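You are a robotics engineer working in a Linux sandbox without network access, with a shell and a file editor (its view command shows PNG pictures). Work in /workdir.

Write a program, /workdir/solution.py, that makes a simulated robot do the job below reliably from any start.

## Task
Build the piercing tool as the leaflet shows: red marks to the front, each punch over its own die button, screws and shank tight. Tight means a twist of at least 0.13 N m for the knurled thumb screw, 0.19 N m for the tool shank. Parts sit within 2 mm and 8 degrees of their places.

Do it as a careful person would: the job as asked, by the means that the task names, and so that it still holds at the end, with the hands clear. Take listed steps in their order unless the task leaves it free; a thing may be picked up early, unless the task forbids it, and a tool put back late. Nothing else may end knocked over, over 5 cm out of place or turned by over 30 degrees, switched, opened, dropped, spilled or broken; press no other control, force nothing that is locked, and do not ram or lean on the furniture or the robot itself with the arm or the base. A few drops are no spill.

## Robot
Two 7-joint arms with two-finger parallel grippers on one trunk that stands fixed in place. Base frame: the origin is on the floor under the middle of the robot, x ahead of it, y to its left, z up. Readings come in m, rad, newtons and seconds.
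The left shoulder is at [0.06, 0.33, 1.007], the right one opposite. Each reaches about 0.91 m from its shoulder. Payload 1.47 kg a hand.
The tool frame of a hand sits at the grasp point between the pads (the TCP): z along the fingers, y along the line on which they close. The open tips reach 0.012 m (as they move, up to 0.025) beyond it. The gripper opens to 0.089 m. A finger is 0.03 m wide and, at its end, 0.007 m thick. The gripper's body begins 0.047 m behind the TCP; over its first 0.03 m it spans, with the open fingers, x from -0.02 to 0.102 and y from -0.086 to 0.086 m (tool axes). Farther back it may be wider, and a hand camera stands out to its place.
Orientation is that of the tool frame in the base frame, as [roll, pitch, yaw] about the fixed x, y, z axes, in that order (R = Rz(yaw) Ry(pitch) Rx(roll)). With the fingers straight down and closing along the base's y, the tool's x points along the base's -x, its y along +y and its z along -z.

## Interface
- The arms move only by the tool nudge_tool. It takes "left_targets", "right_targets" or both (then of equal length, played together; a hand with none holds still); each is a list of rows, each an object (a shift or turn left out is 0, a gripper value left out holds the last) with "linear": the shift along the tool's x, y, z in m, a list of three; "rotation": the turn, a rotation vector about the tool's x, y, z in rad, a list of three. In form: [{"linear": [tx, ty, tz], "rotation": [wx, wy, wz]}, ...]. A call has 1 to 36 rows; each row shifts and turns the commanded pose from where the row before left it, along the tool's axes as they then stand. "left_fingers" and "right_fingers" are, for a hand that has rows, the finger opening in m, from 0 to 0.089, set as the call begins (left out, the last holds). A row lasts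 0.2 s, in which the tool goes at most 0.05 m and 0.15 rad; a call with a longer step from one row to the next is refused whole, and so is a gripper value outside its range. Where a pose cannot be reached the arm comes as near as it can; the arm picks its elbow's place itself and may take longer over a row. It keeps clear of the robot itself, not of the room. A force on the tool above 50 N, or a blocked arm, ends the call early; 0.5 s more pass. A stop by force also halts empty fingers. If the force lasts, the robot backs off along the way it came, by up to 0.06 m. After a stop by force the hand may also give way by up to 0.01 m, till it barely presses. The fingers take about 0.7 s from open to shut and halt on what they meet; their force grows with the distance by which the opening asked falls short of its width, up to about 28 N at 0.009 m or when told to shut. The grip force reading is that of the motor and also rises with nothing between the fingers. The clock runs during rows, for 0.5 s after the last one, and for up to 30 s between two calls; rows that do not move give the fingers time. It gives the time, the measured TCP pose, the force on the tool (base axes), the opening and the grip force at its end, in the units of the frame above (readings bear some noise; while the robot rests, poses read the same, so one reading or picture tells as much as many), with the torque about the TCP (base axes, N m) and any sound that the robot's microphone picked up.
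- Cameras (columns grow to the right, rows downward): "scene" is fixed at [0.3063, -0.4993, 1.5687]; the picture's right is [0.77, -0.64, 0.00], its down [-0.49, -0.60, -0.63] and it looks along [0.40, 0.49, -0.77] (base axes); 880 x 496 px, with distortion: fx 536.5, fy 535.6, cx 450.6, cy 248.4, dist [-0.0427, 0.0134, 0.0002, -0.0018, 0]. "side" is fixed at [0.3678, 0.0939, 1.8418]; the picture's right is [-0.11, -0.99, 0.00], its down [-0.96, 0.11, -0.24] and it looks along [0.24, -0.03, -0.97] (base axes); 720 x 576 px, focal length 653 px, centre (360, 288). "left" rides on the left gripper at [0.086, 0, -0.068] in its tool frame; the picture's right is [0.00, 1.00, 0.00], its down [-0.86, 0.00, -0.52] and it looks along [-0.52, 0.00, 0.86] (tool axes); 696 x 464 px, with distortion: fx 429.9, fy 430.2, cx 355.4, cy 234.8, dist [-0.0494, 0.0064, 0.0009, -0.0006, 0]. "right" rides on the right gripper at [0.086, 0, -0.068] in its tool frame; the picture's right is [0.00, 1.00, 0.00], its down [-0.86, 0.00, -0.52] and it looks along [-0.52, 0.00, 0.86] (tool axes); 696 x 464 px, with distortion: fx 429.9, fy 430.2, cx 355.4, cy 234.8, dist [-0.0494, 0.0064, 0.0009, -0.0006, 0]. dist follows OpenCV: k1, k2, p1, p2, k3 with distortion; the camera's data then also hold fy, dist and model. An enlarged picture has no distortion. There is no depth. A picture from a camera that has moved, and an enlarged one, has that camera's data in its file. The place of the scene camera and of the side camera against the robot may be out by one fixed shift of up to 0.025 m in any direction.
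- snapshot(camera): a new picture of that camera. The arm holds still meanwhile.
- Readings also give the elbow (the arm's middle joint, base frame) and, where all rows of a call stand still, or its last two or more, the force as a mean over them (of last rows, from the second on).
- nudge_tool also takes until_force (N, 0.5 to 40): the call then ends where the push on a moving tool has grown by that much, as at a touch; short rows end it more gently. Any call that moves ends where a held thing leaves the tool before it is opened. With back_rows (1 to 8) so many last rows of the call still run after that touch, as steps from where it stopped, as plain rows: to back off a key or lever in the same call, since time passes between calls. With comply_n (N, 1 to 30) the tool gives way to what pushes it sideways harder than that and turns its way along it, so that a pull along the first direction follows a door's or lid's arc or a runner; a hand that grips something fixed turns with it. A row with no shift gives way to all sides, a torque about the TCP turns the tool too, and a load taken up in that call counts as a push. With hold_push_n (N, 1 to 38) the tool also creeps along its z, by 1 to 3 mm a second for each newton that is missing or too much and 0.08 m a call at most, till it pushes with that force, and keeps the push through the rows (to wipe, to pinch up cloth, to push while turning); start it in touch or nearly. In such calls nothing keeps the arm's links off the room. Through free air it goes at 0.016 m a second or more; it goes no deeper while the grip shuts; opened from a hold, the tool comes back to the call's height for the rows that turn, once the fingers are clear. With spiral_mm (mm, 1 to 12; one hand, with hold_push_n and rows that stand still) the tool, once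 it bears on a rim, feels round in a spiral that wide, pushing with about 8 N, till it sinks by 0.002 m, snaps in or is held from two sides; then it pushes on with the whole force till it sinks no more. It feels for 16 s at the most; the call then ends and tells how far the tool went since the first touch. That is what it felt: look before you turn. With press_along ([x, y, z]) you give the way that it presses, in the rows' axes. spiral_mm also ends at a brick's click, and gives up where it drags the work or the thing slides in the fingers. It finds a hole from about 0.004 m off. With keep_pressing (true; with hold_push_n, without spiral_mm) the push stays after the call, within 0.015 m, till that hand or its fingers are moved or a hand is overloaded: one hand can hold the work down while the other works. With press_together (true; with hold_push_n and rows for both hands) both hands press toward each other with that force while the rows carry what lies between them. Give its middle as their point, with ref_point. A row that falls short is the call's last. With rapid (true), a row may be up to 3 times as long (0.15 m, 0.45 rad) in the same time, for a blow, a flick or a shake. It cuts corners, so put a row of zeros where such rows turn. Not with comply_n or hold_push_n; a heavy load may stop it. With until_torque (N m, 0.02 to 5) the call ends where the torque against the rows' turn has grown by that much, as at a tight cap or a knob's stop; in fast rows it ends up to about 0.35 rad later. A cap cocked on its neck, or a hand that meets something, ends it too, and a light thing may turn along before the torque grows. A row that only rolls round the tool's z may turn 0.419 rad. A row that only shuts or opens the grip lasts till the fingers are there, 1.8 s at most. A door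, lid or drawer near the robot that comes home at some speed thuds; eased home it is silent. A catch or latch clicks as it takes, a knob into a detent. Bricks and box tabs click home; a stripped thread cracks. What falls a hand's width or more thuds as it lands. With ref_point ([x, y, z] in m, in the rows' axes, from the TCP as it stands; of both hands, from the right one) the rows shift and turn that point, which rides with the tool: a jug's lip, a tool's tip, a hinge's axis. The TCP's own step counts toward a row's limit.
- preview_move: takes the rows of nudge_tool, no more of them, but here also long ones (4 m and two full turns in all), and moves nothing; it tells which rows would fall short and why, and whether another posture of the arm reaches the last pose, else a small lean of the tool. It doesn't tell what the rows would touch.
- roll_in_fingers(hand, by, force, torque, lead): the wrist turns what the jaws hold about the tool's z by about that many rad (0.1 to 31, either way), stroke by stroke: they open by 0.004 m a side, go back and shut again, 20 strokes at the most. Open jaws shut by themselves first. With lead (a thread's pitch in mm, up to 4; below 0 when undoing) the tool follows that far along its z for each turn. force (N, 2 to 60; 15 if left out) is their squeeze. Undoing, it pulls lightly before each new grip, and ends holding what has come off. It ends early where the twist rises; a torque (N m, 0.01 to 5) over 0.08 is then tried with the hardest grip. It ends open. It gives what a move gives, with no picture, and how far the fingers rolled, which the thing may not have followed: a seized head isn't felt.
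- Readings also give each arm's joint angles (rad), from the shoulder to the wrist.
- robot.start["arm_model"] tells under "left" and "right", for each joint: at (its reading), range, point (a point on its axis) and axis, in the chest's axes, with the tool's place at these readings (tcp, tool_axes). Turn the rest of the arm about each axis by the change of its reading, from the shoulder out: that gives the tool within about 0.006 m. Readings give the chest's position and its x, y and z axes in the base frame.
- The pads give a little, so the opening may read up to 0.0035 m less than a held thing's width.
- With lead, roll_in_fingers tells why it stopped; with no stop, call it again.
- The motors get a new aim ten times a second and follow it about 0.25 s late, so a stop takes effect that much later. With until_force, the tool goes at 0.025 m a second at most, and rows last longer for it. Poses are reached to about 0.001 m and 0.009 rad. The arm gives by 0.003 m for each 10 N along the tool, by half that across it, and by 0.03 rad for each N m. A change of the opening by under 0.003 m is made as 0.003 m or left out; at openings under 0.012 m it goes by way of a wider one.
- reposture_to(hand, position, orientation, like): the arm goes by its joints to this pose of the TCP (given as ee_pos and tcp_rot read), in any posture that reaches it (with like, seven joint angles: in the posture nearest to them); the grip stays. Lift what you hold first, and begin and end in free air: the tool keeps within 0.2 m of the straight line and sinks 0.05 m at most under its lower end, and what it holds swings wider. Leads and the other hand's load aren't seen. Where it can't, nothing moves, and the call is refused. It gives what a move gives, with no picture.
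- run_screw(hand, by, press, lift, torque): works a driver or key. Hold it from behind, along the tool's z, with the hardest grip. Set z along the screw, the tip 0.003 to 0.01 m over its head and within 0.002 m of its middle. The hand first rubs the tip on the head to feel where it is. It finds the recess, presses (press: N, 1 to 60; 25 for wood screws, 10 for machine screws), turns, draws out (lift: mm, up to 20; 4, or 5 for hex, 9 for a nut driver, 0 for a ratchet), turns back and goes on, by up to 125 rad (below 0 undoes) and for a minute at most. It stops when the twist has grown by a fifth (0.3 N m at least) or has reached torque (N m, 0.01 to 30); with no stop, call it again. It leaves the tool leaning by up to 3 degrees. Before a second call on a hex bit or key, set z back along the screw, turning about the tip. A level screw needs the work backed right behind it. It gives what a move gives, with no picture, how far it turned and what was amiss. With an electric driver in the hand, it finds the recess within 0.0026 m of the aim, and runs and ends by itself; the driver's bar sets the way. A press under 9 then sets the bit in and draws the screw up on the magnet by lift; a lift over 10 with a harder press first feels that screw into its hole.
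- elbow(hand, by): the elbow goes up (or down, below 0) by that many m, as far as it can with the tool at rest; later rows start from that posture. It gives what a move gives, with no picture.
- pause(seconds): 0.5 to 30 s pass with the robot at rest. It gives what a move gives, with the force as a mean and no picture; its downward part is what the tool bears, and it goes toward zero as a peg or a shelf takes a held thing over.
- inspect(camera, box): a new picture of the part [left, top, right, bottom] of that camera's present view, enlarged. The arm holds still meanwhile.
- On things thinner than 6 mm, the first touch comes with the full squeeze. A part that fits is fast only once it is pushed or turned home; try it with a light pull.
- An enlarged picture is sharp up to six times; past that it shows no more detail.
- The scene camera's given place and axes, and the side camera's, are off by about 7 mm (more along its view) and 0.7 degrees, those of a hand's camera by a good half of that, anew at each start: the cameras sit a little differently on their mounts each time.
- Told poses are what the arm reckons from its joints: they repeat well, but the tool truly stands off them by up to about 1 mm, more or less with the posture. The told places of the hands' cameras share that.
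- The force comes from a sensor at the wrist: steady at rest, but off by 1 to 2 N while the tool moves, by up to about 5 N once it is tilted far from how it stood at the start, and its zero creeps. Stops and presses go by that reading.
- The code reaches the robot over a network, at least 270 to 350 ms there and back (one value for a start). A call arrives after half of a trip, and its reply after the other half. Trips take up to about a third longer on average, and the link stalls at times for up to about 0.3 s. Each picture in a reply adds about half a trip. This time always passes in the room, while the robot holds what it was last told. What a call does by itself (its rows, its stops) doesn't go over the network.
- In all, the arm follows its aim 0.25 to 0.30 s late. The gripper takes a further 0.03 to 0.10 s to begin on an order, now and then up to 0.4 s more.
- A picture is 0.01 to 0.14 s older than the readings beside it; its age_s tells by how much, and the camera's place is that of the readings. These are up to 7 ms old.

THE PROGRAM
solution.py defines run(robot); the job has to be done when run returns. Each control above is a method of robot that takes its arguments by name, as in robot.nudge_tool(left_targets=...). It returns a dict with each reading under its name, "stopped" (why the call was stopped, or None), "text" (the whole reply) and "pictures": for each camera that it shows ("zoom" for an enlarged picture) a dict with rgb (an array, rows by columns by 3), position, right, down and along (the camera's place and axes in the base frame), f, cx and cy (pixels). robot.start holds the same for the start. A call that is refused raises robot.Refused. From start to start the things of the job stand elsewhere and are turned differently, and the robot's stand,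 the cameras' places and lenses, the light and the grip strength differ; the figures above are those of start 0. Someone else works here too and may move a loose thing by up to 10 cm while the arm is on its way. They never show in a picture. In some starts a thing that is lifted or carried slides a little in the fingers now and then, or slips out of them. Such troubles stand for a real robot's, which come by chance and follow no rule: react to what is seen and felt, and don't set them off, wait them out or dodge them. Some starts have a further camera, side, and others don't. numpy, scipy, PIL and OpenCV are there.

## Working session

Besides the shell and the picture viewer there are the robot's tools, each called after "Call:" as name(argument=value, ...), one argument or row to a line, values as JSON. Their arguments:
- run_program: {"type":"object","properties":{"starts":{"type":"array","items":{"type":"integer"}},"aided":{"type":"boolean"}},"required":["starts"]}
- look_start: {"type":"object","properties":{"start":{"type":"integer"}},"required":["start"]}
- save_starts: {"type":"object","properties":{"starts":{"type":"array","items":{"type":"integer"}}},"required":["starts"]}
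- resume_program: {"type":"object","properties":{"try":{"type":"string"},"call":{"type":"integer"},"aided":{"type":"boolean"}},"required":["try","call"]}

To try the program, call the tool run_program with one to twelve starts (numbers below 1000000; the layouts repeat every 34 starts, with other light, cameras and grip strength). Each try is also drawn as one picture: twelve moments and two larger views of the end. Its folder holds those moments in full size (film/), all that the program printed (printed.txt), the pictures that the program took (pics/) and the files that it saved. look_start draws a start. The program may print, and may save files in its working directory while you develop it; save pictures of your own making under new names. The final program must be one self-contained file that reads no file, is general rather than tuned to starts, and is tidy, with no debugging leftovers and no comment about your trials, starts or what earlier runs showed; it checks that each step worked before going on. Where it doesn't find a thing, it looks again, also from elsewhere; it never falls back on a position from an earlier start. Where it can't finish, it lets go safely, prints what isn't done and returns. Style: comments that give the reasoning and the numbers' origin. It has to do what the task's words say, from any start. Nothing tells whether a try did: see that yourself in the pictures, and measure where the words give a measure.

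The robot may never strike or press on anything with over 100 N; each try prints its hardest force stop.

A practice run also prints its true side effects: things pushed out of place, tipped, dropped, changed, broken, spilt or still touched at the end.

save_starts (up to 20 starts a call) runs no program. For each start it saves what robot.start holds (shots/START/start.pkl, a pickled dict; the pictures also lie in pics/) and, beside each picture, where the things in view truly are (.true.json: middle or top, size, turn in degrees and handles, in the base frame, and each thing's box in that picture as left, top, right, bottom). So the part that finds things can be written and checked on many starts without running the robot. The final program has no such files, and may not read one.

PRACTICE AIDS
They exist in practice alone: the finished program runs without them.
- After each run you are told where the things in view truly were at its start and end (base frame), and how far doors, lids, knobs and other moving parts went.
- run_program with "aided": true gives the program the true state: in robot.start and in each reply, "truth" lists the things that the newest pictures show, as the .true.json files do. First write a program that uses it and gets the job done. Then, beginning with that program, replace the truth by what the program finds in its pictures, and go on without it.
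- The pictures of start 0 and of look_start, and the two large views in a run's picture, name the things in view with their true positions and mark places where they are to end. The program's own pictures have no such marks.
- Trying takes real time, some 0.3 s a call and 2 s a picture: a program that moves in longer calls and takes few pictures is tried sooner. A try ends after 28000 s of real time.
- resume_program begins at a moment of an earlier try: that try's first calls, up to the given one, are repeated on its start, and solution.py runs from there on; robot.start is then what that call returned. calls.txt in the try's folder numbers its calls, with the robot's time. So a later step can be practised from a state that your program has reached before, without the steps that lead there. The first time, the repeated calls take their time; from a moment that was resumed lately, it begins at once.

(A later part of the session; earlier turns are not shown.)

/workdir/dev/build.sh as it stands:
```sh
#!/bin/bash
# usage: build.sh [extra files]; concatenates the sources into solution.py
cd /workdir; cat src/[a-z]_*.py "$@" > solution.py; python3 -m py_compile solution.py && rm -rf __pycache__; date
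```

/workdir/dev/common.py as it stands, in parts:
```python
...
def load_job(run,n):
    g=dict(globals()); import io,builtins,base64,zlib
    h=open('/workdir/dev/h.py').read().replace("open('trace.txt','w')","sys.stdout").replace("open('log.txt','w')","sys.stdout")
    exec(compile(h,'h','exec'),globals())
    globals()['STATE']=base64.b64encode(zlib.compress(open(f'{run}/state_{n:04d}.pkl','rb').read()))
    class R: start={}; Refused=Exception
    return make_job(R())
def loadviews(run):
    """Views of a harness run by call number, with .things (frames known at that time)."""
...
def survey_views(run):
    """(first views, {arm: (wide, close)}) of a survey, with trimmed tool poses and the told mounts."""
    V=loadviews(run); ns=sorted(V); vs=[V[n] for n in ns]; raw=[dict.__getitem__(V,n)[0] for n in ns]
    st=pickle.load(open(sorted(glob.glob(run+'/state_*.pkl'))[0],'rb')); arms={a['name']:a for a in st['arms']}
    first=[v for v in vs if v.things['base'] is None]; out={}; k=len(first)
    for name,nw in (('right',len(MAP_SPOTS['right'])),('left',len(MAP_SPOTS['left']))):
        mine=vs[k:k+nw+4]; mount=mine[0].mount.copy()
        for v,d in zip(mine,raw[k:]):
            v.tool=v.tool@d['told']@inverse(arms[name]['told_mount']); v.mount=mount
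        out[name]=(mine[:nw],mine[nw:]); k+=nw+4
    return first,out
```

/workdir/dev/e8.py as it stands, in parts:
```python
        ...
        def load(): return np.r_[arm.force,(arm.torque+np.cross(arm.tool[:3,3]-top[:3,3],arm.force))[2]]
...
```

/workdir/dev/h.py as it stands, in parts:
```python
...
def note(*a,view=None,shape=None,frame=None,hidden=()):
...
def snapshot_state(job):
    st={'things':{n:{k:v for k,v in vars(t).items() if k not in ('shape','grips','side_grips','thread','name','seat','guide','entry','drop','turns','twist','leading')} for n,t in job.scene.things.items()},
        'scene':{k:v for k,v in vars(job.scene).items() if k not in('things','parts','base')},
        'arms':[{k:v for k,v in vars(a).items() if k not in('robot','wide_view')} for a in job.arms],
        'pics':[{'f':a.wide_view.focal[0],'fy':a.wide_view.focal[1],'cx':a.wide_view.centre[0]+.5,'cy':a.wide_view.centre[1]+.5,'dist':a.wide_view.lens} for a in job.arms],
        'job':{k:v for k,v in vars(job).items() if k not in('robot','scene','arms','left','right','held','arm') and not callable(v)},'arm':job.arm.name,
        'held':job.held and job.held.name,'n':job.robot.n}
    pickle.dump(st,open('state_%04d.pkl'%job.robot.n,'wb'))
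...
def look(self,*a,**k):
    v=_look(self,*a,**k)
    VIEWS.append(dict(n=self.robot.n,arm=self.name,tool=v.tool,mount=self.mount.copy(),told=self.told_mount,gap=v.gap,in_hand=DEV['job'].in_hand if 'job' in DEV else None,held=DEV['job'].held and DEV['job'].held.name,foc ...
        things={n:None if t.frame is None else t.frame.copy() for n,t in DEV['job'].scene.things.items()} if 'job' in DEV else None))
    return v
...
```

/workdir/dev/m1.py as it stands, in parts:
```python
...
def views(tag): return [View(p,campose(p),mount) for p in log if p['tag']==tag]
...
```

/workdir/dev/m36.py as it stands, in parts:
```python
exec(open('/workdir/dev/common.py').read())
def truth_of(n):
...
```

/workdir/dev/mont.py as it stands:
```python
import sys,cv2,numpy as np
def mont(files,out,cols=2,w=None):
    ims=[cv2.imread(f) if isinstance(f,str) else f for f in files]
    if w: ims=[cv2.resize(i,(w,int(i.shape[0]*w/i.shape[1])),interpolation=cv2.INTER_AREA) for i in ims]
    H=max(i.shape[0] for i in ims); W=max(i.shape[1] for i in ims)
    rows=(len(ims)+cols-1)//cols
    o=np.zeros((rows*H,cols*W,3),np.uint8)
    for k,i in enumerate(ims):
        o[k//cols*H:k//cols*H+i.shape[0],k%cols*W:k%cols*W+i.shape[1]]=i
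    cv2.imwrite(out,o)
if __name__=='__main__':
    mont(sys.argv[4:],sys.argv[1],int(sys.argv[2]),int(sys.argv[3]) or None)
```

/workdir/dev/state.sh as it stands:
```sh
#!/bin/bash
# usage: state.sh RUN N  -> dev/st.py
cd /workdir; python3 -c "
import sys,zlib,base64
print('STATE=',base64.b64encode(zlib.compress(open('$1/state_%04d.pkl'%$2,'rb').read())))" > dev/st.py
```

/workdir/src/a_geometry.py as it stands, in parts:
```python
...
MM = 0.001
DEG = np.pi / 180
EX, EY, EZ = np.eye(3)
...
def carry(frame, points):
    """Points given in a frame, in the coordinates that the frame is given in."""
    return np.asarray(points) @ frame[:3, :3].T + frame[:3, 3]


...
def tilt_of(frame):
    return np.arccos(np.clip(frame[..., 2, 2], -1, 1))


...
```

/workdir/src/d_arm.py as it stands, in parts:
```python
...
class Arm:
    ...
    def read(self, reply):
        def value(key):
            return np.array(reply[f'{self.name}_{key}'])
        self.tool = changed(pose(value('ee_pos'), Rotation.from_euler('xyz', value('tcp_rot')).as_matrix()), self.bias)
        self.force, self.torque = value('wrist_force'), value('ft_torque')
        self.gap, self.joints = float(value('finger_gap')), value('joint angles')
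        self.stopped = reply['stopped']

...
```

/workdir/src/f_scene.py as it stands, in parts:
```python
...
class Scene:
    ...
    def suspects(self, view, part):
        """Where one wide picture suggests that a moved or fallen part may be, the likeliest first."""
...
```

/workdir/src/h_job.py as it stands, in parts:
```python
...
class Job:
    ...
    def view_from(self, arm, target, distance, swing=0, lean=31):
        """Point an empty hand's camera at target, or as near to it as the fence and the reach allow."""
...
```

View /workdir/v/a.png

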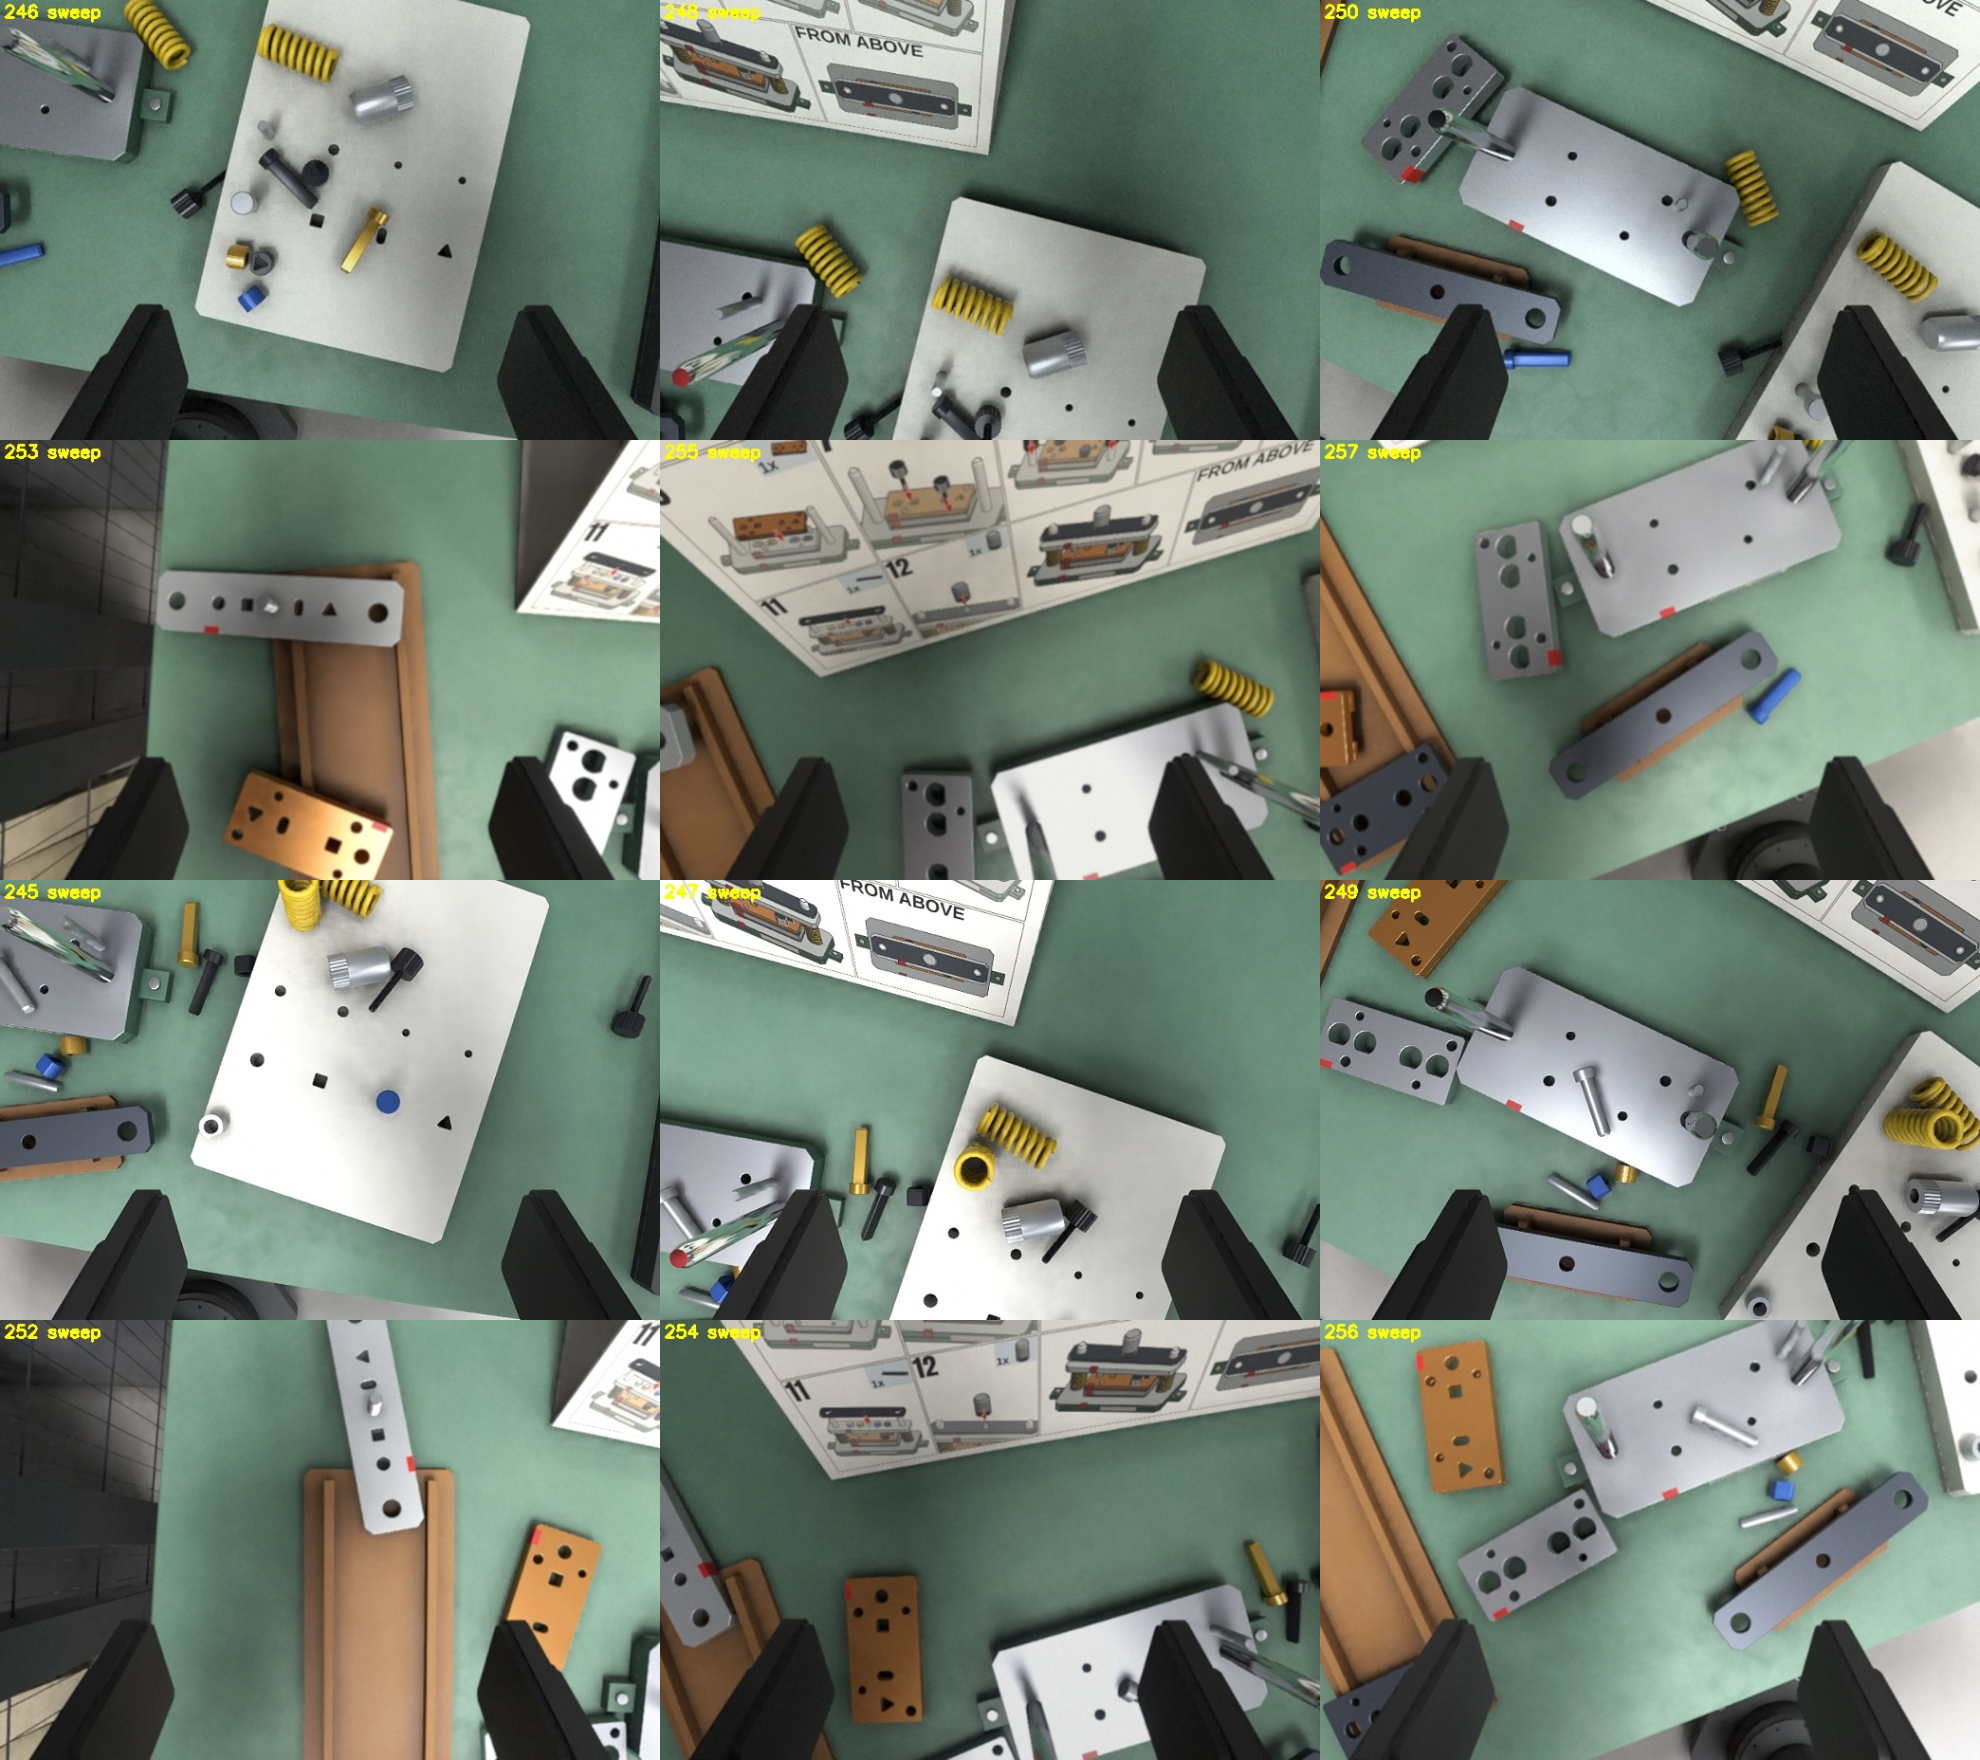

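```bash
cd /workdir; cat > dev/m37.py <<'E'
exec(open('/workdir/dev/common.py').read())
run=sys.argv[1]
n=sorted(glob.glob(run+'/state_*.pkl'))[-1][-8:-4]; job=load_job(run,int(n)); sc=job.scene
T=pickle.load(open(glob.glob(run+'/truth_*.pkl')[0],'rb'))
V=loadviews(run); ns=sorted(V)[-6:]; views=[V[k] for k in ns]
first,S=survey_views(run)
for a in job.arms:
    for v in S[a.name][0]: v.mount=a.mount
sc.before=S['right'][0]+S['left'][0]
sel=[int(x) for x in sys.argv[2].split(',')]
for part in sc.parts:
    if part.is_plate or part.name.startswith('right') or (len(sys.argv)>3 and not any(k in part.name for k in sys.argv[3:])): continue
    t=time.time(); tr=T.get(part.name.replace('left ',''))
    print(part.name,tr and (tr['centre'],tr['yaw'],tr['tilt']))
    for i in sel:
        sus=sc.suspects(views[i],part); out=[]
        for s,f in sus:
            m=carry(f,part.shape.middle)
            if all(np.linalg.norm(m-o[1])>0.015 for o in out): out.append((s,m,f))
        print('   ',i,' | '.join('%.2f %s t%.0f%s'%(s,np.round(m*1e3).astype(int),tilt_of(f)/DEG,'*' if tr and np.linalg.norm(m-tr['centre'])<0.006 else '') for s,m,f in out[:4]),'%.0fs'%(time.time()-t))
E
export OMP_NUM_THREADS=1; python3 dev/m37.py runs/038_start35 0,2 > v/a.txt & python3 dev/m37.py runs/038_start41 0,2; wait; cat v/a.txt
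```

```text
left dowel pin ([0.731, -0.041, 0.785], -128.0, 0)
    0 0.69 [ 741 -242  768] t90 | 0.68 [ 654 -226  788] t2 | 0.63 [619  10 743] t91 | 0.62 [ 716 -119  743] t90 3s
    2 0.70 [ 737 -253  767] t89 | 0.68 [692  19 765] t90 | 0.59 [622  10 743] t90 | 0.55 [ 910 -114  788] t92 7s
round die button ([0.61, -0.152, 0.77], -60.0, 0)
    0 0.83 [633  -5 745] t91 | 0.77 [ 738 -150  745] t90 | 0.70 [ 735 -262  769] t93 | 0.66 [ 613 -154  770] t0* 3s
    2 0.75 [633  -7 745] t90 | 0.70 [707  33 767] t90 | 0.67 [ 739 -151  745] t90 | 0.67 [652 234 745] t2 5s
square die button ([0.652, -0.022, 0.748], 107.0, 90)
    0 0.80 [ 796 -215  769] t90 | 0.71 [ 786 -197  769] t90 | 0.69 [653 -22 745] t91* | 0.68 [ 789 -235  769] t90 3s
    2 0.76 [ 791 -226  769] t90 | 0.71 [ 812 -205  769] t90 | 0.65 [652 -21 746] t1* | 0.60 [ 807 -221  769] t90 6s
oblong die button ([0.633, -0.007, 0.748], -120.0, 90)
    0 0.81 [633  -5 745] t90* | 0.76 [ 738 -150  745] t90 | 0.69 [ 735 -262  769] t93 | 0.67 [ 752 -274  769] t90 3s
    2 0.76 [634  -7 745] t90* | 0.70 [707  33 767] t90 | 0.68 [660 172 745] t2 | 0.62 [ 611 -152  770] t0 6s
triangular die button ([0.737, -0.152, 0.748], 100.0, 90)
    0 0.79 [634  -5 745] t91 | 0.76 [ 738 -150  746] t90* | 0.70 [ 735 -262  770] t93 | 0.63 [ 648 -277  769] t2 3s
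    2 0.75 [634  -7 746] t90 | 0.68 [707  33 768] t91 | 0.66 [ 739 -151  746] t90* | 0.66 [ 610 -152  770] t1 6s
left thumb screw None
    0 0.74 [ 759 -468  748] t90 | 0.64 [ 734 -266  772] t90 | 0.57 [ 716 -123  748] t89 | 0.50 [ 757 -258  772] t91 4s
    2 0.58 [ 718 -115  748] t90 | 0.53 [ 739 -242  773] t90 | 0.49 [809 184 755] t0 | 0.47 [ 701 -284  786] t0 7s
left die spring ([0.776, -0.194, 0.792], -112.0, 0)
    0 0.88 [ 777 -193  791] t0* | 0.68 [ 800 -205  776] t90 | 0.62 [ 783 -204  776] t91 | 0.54 [ 798 -221  776] t90 3s
    2 0.87 [ 777 -193  791] t0* | 0.68 [ 799 -214  776] t88 | 0.65 [ 781 -206  776] t90 | 0.55 [750 197 763] t90 7s
round punch ([0.692, 0.022, 0.769], -53.0, 86)
    0 0.64 [ 717 -121  747] t89 | 0.54 [ 753 -257  771] t90 | 0.51 [ 740 -245  771] t89 | 0.45 [ 480 -165  747] t90 4s
    2 0.64 [ 663 -175  786] t0 | 0.63 [ 718 -116  747] t89 | 0.62 [694  20 769] t89* | 0.53 [ 736 -246  771] t90 7s
square punch ([0.756, -0.101, 0.746], 97.0, 85)
    0 0.81 [ 757 -100  743] t88* | 0.63 [ 796 -196  767] t90 | 0.51 [ 794 -217  767] t89 | 0.43 [597   2 749] t90 4s
    2 0.69 [ 757 -101  743] t90* | 0.62 [ 794 -207  768] t90 | 0.58 [ 803 -237  767] t90 | 0.55 [ 809 -221  767] t89 7s
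oblong punch ([0.646, -0.274, 0.772], -100.0, 0)
    0 0.87 [ 647 -274  771] t2* | 0.62 [ 717 -120  747] t89 | 0.62 [ 647 -272  786] t1 | 0.55 [ 737 -262  771] t90 4s
    2 0.62 [ 718 -115  747] t90 | 0.57 [635  -7 747] t90 | 0.57 [694  20 769] t90 | 0.54 [ 736 -246  771] t90 8s
triangular punch ([0.718, -0.119, 0.746], 76.0, 85)
    0 0.68 [ 717 -120  748] t89* | 0.59 [ 735 -264  771] t91 | 0.52 [ 753 -257  771] t90 | 0.51 [ 740 -245  771] t89 4s
    2 0.64 [ 718 -117  747] t90* | 0.59 [694  20 769] t90 | 0.55 [ 736 -246  771] t90 | 0.50 [657 215 759] t90 8s
tool shank None
    0 0.67 [ 740 -240  775] t91 | 0.60 [681 -63 774] t92 | 0.49 [ 480 -212  752] t90 | 0.46 [ 480 -161  752] t90 3s
    2 0.57 [ 746 -246  776] t92 | 0.49 [645  -8 760] t2 | 0.47 [617   7 752] t91 | 0.46 [ 824 -184  776] t89 6s
left dowel pin ([0.729, -0.029, 0.786], -53.0, 0)
    0 0.68 [ 486 -163  743] t90 | 0.67 [576  11 743] t90 | 0.67 [ 641 -228  787] t1 | 0.63 [ 699 -180  768] t1 3s
    2 0.74 [573  15 743] t89 | 0.64 [883 -76 775] t91 | 0.57 [ 651 -132  743] t90 | 0.56 [ 731 -275  767] t90 6s
round die button ([0.606, 0.218, 0.008], 13.0, 90)
    0 0.84 [ 636 -120  745] t89 | 0.80 [ 674 -195  769] t89 | 0.80 [ 580 -190  769] t89 | 0.74 [ 604 -190  769] t1 3s
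    2 0.82 [ 637 -122  745] t90 | 0.66 [676 192 748] t11 | 0.61 [584   4 745] t90 | 0.55 [572  29 745] t90 5s
square die button ([0.605, -0.172, 0.773], 1.0, 90)
    0 0.77 [780 -66 745] t89 | 0.76 [ 768 -179  769] t90 | 0.74 [ 763 -193  769] t90 | 0.71 [ 753 -212  769] t90 3s
    2 0.88 [788 -62 745] t91 | 0.81 [770 -82 745] t91 | 0.80 [758 -94 745] t90 | 0.79 [ 759 -216  769] t90 6s
oblong die button ([0.576, -0.186, 0.772], -43.0, 90)
    0 0.84 [ 636 -120  745] t89 | 0.80 [ 674 -195  769] t89 | 0.80 [ 580 -190  769] t89 | 0.74 [ 604 -190  769] t2 3s
    2 0.68 [737 176 748] t11 | 0.62 [ 643 -119  745] t1 | 0.61 [584   4 745] t90 | 0.58 [572  29 745] t90 6s
triangular die button ([0.603, -0.19, 0.77], 0.0, 180)
    0 0.84 [ 636 -120  745] t89 | 0.84 [ 604 -191  769] t2* | 0.80 [ 674 -195  769] t89 | 0.80 [ 580 -190  769] t89 3s
    2 0.83 [ 637 -122  745] t90 | 0.64 [758 168 753] t11 | 0.62 [584   4 745] t90 | 0.57 [727  99 767] t90 6s
left thumb screw None
    0 0.57 [ 668 -204  771] t91 | 0.56 [ 479 -169  748] t89 | 0.40 [ 663 -177  772] t90 | 0.38 [ 590 -196  772] t92 4s
    2 0.53 [574  18 748] t90 | 0.45 [ 741 -235  772] t90 | 0.42 [ 693 -280  786] t0 | 0.39 [ 725 -261  772] t91 7s
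left die spring ([0.768, -0.075, 0.752], -42.0, 90)
    0 0.62 [776 -75 752] t90 | 0.61 [ 759 -195  775] t92 | 0.47 [754 -98 769] t1 | 0.43 [ 755 -214  776] t89 3s
    2 0.71 [ 759 -189  775] t90 | 0.50 [ 763 -168  776] t89 | 0.49 [ 756 -204  776] t91 | 0.47 [ 751 -186  793] t1 7s
round punch ([0.644, -0.174, 0.772], -89.0, 0)
    0 0.74 [ 666 -202  771] t89 | 0.65 [ 644 -178  781] t1 | 0.62 [ 659 -183  771] t89 | 0.55 [ 689 -214  771] t89 4s
    2 0.71 [575  18 747] t90 | 0.68 [ 646 -175  771] t0* | 0.60 [ 654 -132  747] t90 | 0.46 [ 804 -165  771] t90 8s
square punch ([0.63, -0.26, 0.77], 158.0, 85)
    0 0.66 [ 631 -261  766] t89* | 0.59 [ 756 -186  767] t89 | 0.58 [770 -65 743] t89 | 0.50 [772 -84 743] t91 4s
    2 0.62 [ 755 -195  767] t92 | 0.54 [765 -74 743] t89 | 0.53 [ 743 -209  767] t90 | 0.50 [ 768 -203  767] t90 8s
oblong punch ([0.571, 0.021, 0.746], -67.0, 83)
    0 0.73 [ 667 -202  771] t90 | 0.55 [ 690 -214  771] t89 | 0.48 [730 -69 768] t90 | 0.46 [ 653 -178  771] t90 4s
    2 0.64 [577  18 747] t90 | 0.50 [ 655 -131  747] t91 | 0.48 [ 804 -166  771] t91 | 0.45 [766 161 763] t89 8s
triangular punch ([0.666, -0.201, 0.771], 148.0, 88)
    0 0.72 [ 666 -202  771] t88* | 0.58 [ 689 -214  771] t89 | 0.49 [ 675 -223  771] t90 | 0.45 [ 480 -167  747] t90 4s
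    2 0.71 [574  18 747] t90 | 0.58 [ 654 -132  747] t91 | 0.44 [891 -94 793] t90 | 0.42 [ 804 -165  771] t91 8s
tool shank None
    0 0.61 [681 -65 773] t92 | 0.53 [ 481 -214  751] t90 | 0.51 [ 672 -220  784] t0 | 0.47 [ 583 -162  775] t90 3s
    2 0.67 [748 155 768] t90 | 0.66 [ 737 -254  775] t89 | 0.49 [612  23 773] t89 | 0.46 [626  21 781] t1 6s
```

```bash
cd /workdir; ls runs/038_start35/state* runs/038_start41/state*; cat > dev/e14.py <<'E'
SPOTS={35:dict(dowel=(729,-29,786),sq_b=(605,-172,773),ob_b=(576,-186,772),tr_b=(603,-190,770),spring=(768,-75,752),sq_p=(630,-260,770),ob_p=(571,21,746),tr_p=(666,-201,771),screw=(645,-128,748),shank=(737,-254,775)),
       41:dict(dowel=(618,9,744),ro_b=(610,-152,770),sq_b=(652,-22,748),ob_b=(633,-7,748),tr_b=(737,-152,748),ro_p=(692,22,769),sq_p=(756,-101,746),tr_p=(718,-119,746),screw=(759,-468,748),shank=(742,-243,775),spring=(797,-212,776))}
@guarded
def run(job):
    for name,p in SPOTS[START].items():
        middle=np.array(p)*MM; arm=job.right; r=(12 if name.endswith('_b') else 30)*MM
        pts=middle+r*np.vstack([np.eye(3),-np.eye(3)])*[1,1,0.4]
        for aside,lean in ((-0.09,31),(0.09,31),(0,60)):
            try: job.view_from(arm,middle+aside*EY,0.2,0,lean)
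            except Trouble as e: note(name,e); continue
            note(name,view=arm.look(pts,15*MM))
    snapshot_state(job)
E
dev/state.sh runs/038_start35 257; echo "START=35" >> dev/st.py; dev/build.sh dev/st.py dev/h.py dev/e14.py
```

```text
runs/038_start35/state_0039.pkl
runs/038_start35/state_0257.pkl
runs/038_start41/state_0038.pkl
runs/038_start41/state_0256.pkl
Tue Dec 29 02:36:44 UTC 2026
```

Call:
resume_program(
  try="038_start35",
  call=257,
  aided=true,
)

```text
start 35: the program ran to its end; ended at 590 s after 64 calls; force stops 0; side effects: die button round on the floor; picture: runs/039_start35/film.png
truly, at the start (base frame, m): packing plate middle [0.606, 0.338, 0.761], turned -82.0 degrees; die plate middle [0.716, 0.183, 0.751], turned -15.0 degrees; stripper plate middle [0.692, 0.391, 0.764], turned 72.0 degrees; punch holder middle [0.86, 0.43, 0.773], turned -91.0 degrees; backing plate middle [0.592, 0.109, 0.762], turned -79.0 degrees; round die button middle [0.585, -0.17, 0.77], turned -94.0 degrees; round punch middle [0.644, -0.174, 0.772], turned -94.0 degrees; square die button middle [0.581, -0.22, 0.77], turned -94.0 degrees; square punch middle [0.64, -0.224, 0.772], turned -94.0 degrees; oblong die button middle [0.577, -0.27, 0.77], turned -94.0 degrees; oblong punch middle [0.636, -0.274, 0.772], turned -94.0 degrees; triangular die button middle [0.574, -0.319, 0.77], turned -94.0 degrees; triangular punch middle [0.633, -0.324, 0.772], turned -94.0 degrees; dowel pin middle [0.699, -0.178, 0.769], turned -94.0 degrees; die spring middle [0.758, -0.183, 0.792], turned -94.0 degrees; dowel pin middle [0.695, -0.228, 0.769], turned -94.0 degrees
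truly, at the end (base frame, m): packing plate middle [0.606, 0.338, 0.761], turned -82.0 degrees; die plate middle [0.716, 0.183, 0.751], turned -15.0 degrees; stripper plate middle [0.692, 0.391, 0.764], turned 72.0 degrees; punch holder middle [0.86, 0.43, 0.773], turned -91.0 degrees; backing plate middle [0.592, 0.109, 0.762], turned -79.0 degrees; round die button middle [0.606, 0.218, 0.008], turned 13.0 degrees; round punch middle [0.644, -0.174, 0.772], turned -89.0 degrees; square die button middle [0.605, -0.172, 0.773], turned 1.0 degrees; square punch middle [0.63, -0.26, 0.77], turned 158.0 degrees; oblong die button middle [0.576, -0.186, 0.772], turned -43.0 degrees; oblong punch middle [0.571, 0.021, 0.746], turned -67.0 degrees; triangular die button middle [0.603, -0.19, 0.77], turned 0.0 degrees; triangular punch middle [0.666, -0.201, 0.771], turned 148.0 degrees; dowel pin middle [0.699, -0.178, 0.769], turned -83.0 degrees; die spring middle [0.768, -0.075, 0.752], turned -42.0 degrees; dowel pin middle [0.729, -0.029, 0.786], turned -53.0 degrees
```

```bash
cd /workdir; dev/state.sh runs/038_start41 256; echo "START=41" >> dev/st.py; dev/build.sh dev/st.py dev/h.py dev/e14.py
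```

```text
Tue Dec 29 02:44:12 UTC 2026
```

Call:
resume_program(
  try="038_start41",
  call=256,
  aided=true,
)

```text
start 41: the program ran to its end; ended at 623 s after 70 calls; force stops 0; side effects: none; picture: runs/040_start41/film.png
truly, at the start (base frame, m): packing plate middle [0.587, 0.331, 0.761], turned -86.0 degrees; die plate middle [0.658, 0.192, 0.746], turned -82.0 degrees; stripper plate middle [0.784, 0.21, 0.746], turned 166.0 degrees; punch holder middle [0.925, 0.36, 0.761], turned 14.0 degrees; backing plate middle [0.574, -0.011, 0.762], turned -74.0 degrees; round die button middle [0.605, -0.166, 0.77], turned -99.0 degrees; round punch middle [0.663, -0.176, 0.772], turned -99.0 degrees; square die button middle [0.597, -0.215, 0.77], turned -99.0 degrees; square punch middle [0.655, -0.225, 0.772], turned -99.0 degrees; oblong die button middle [0.588, -0.265, 0.77], turned -99.0 degrees; oblong punch middle [0.647, -0.274, 0.772], turned -99.0 degrees; triangular die button middle [0.58, -0.314, 0.77], turned -99.0 degrees; triangular punch middle [0.638, -0.324, 0.772], turned -99.0 degrees; dowel pin middle [0.717, -0.185, 0.769], turned -99.0 degrees; die spring middle [0.776, -0.194, 0.792], turned -99.0 degrees; dowel pin middle [0.709, -0.234, 0.769], turned -99.0 degrees
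truly, at the end (base frame, m): packing plate middle [0.587, 0.331, 0.761], turned -86.0 degrees; die plate middle [0.658, 0.192, 0.746], turned -82.0 degrees; stripper plate middle [0.784, 0.21, 0.746], turned 166.0 degrees; punch holder middle [0.925, 0.36, 0.761], turned 14.0 degrees; backing plate middle [0.574, -0.011, 0.762], turned -75.0 degrees; round die button middle [0.61, -0.152, 0.77], turned -60.0 degrees; round punch middle [0.692, 0.022, 0.769], turned -53.0 degrees; square die button middle [0.652, -0.022, 0.748], turned 107.0 degrees; square punch middle [0.756, -0.101, 0.746], turned 97.0 degrees; oblong die button middle [0.633, -0.007, 0.748], turned -120.0 degrees; oblong punch middle [0.646, -0.274, 0.772], turned -100.0 degrees; triangular die button middle [0.737, -0.152, 0.748], turned 100.0 degrees; triangular punch middle [0.718, -0.119, 0.746], turned 76.0 degrees; dowel pin middle [0.618, 0.009, 0.744], turned 175.0 degrees; die spring middle [0.776, -0.194, 0.792], turned -112.0 degrees; dowel pin middle [0.731, -0.041, 0.785], turned -128.0 degrees
```

```bash
cd /workdir; ls -d runs/0{39,40}*; grep -v "_[bp]$" runs/0{39,40}*/log.txt | grep -vE "(dowel|screw|shank|spring)$"; python3 dev/mont.py v/a.png 3 600 runs/039*/n*_b.jpg runs/040*/n*{sq,tr}_b.jpg
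```

```text
runs/039_start35
runs/040_start41
runs/039_start35/log.txt:321 END
runs/040_start41/log.txt:326 END
```

View /workdir/v/a.png

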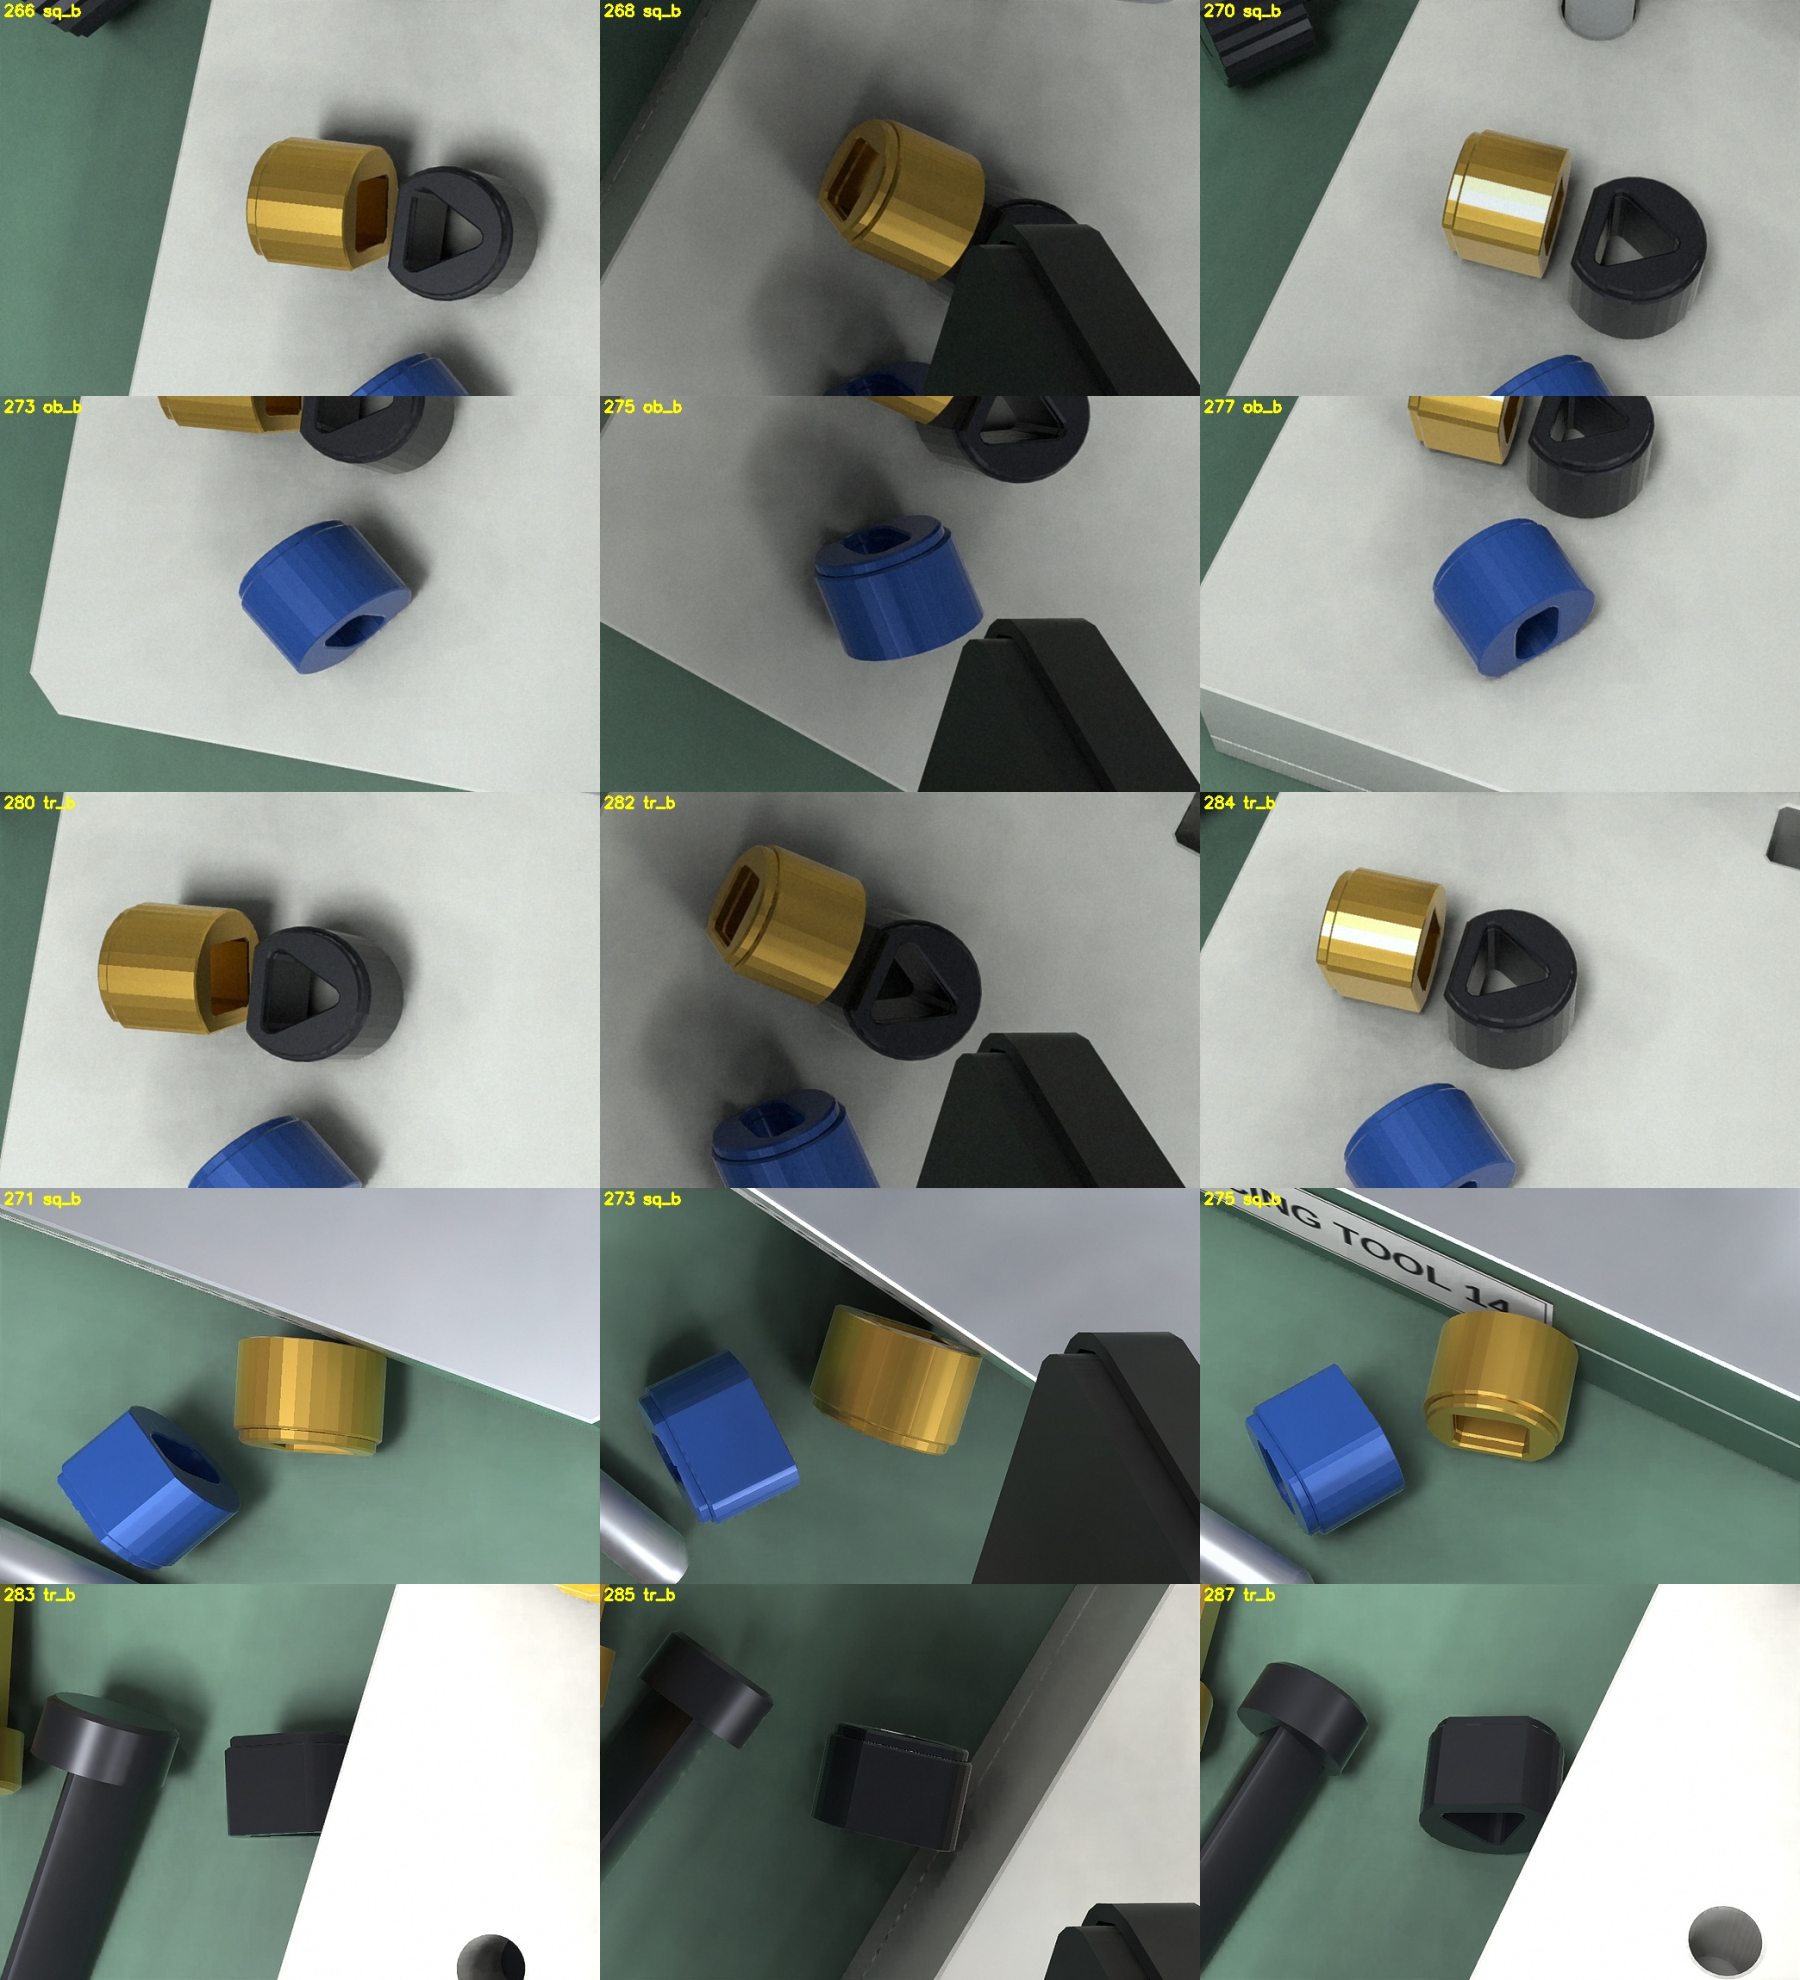

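```bash
cd /workdir; f=""; for k in "039*/n*ob_p" "039*/n*tr_p" "039*/n*screw" "039*/n*shank" "039*/n*spring" "040*/n*dowel" "040*/n*sq_p" "040*/n*shank"; do l=($(ls runs/$k.jpg)); f="$f ${l[0]} ${l[2]}"; done; python3 dev/mont.py v/a.png 4 480 $f
```

```text
(no output)
```

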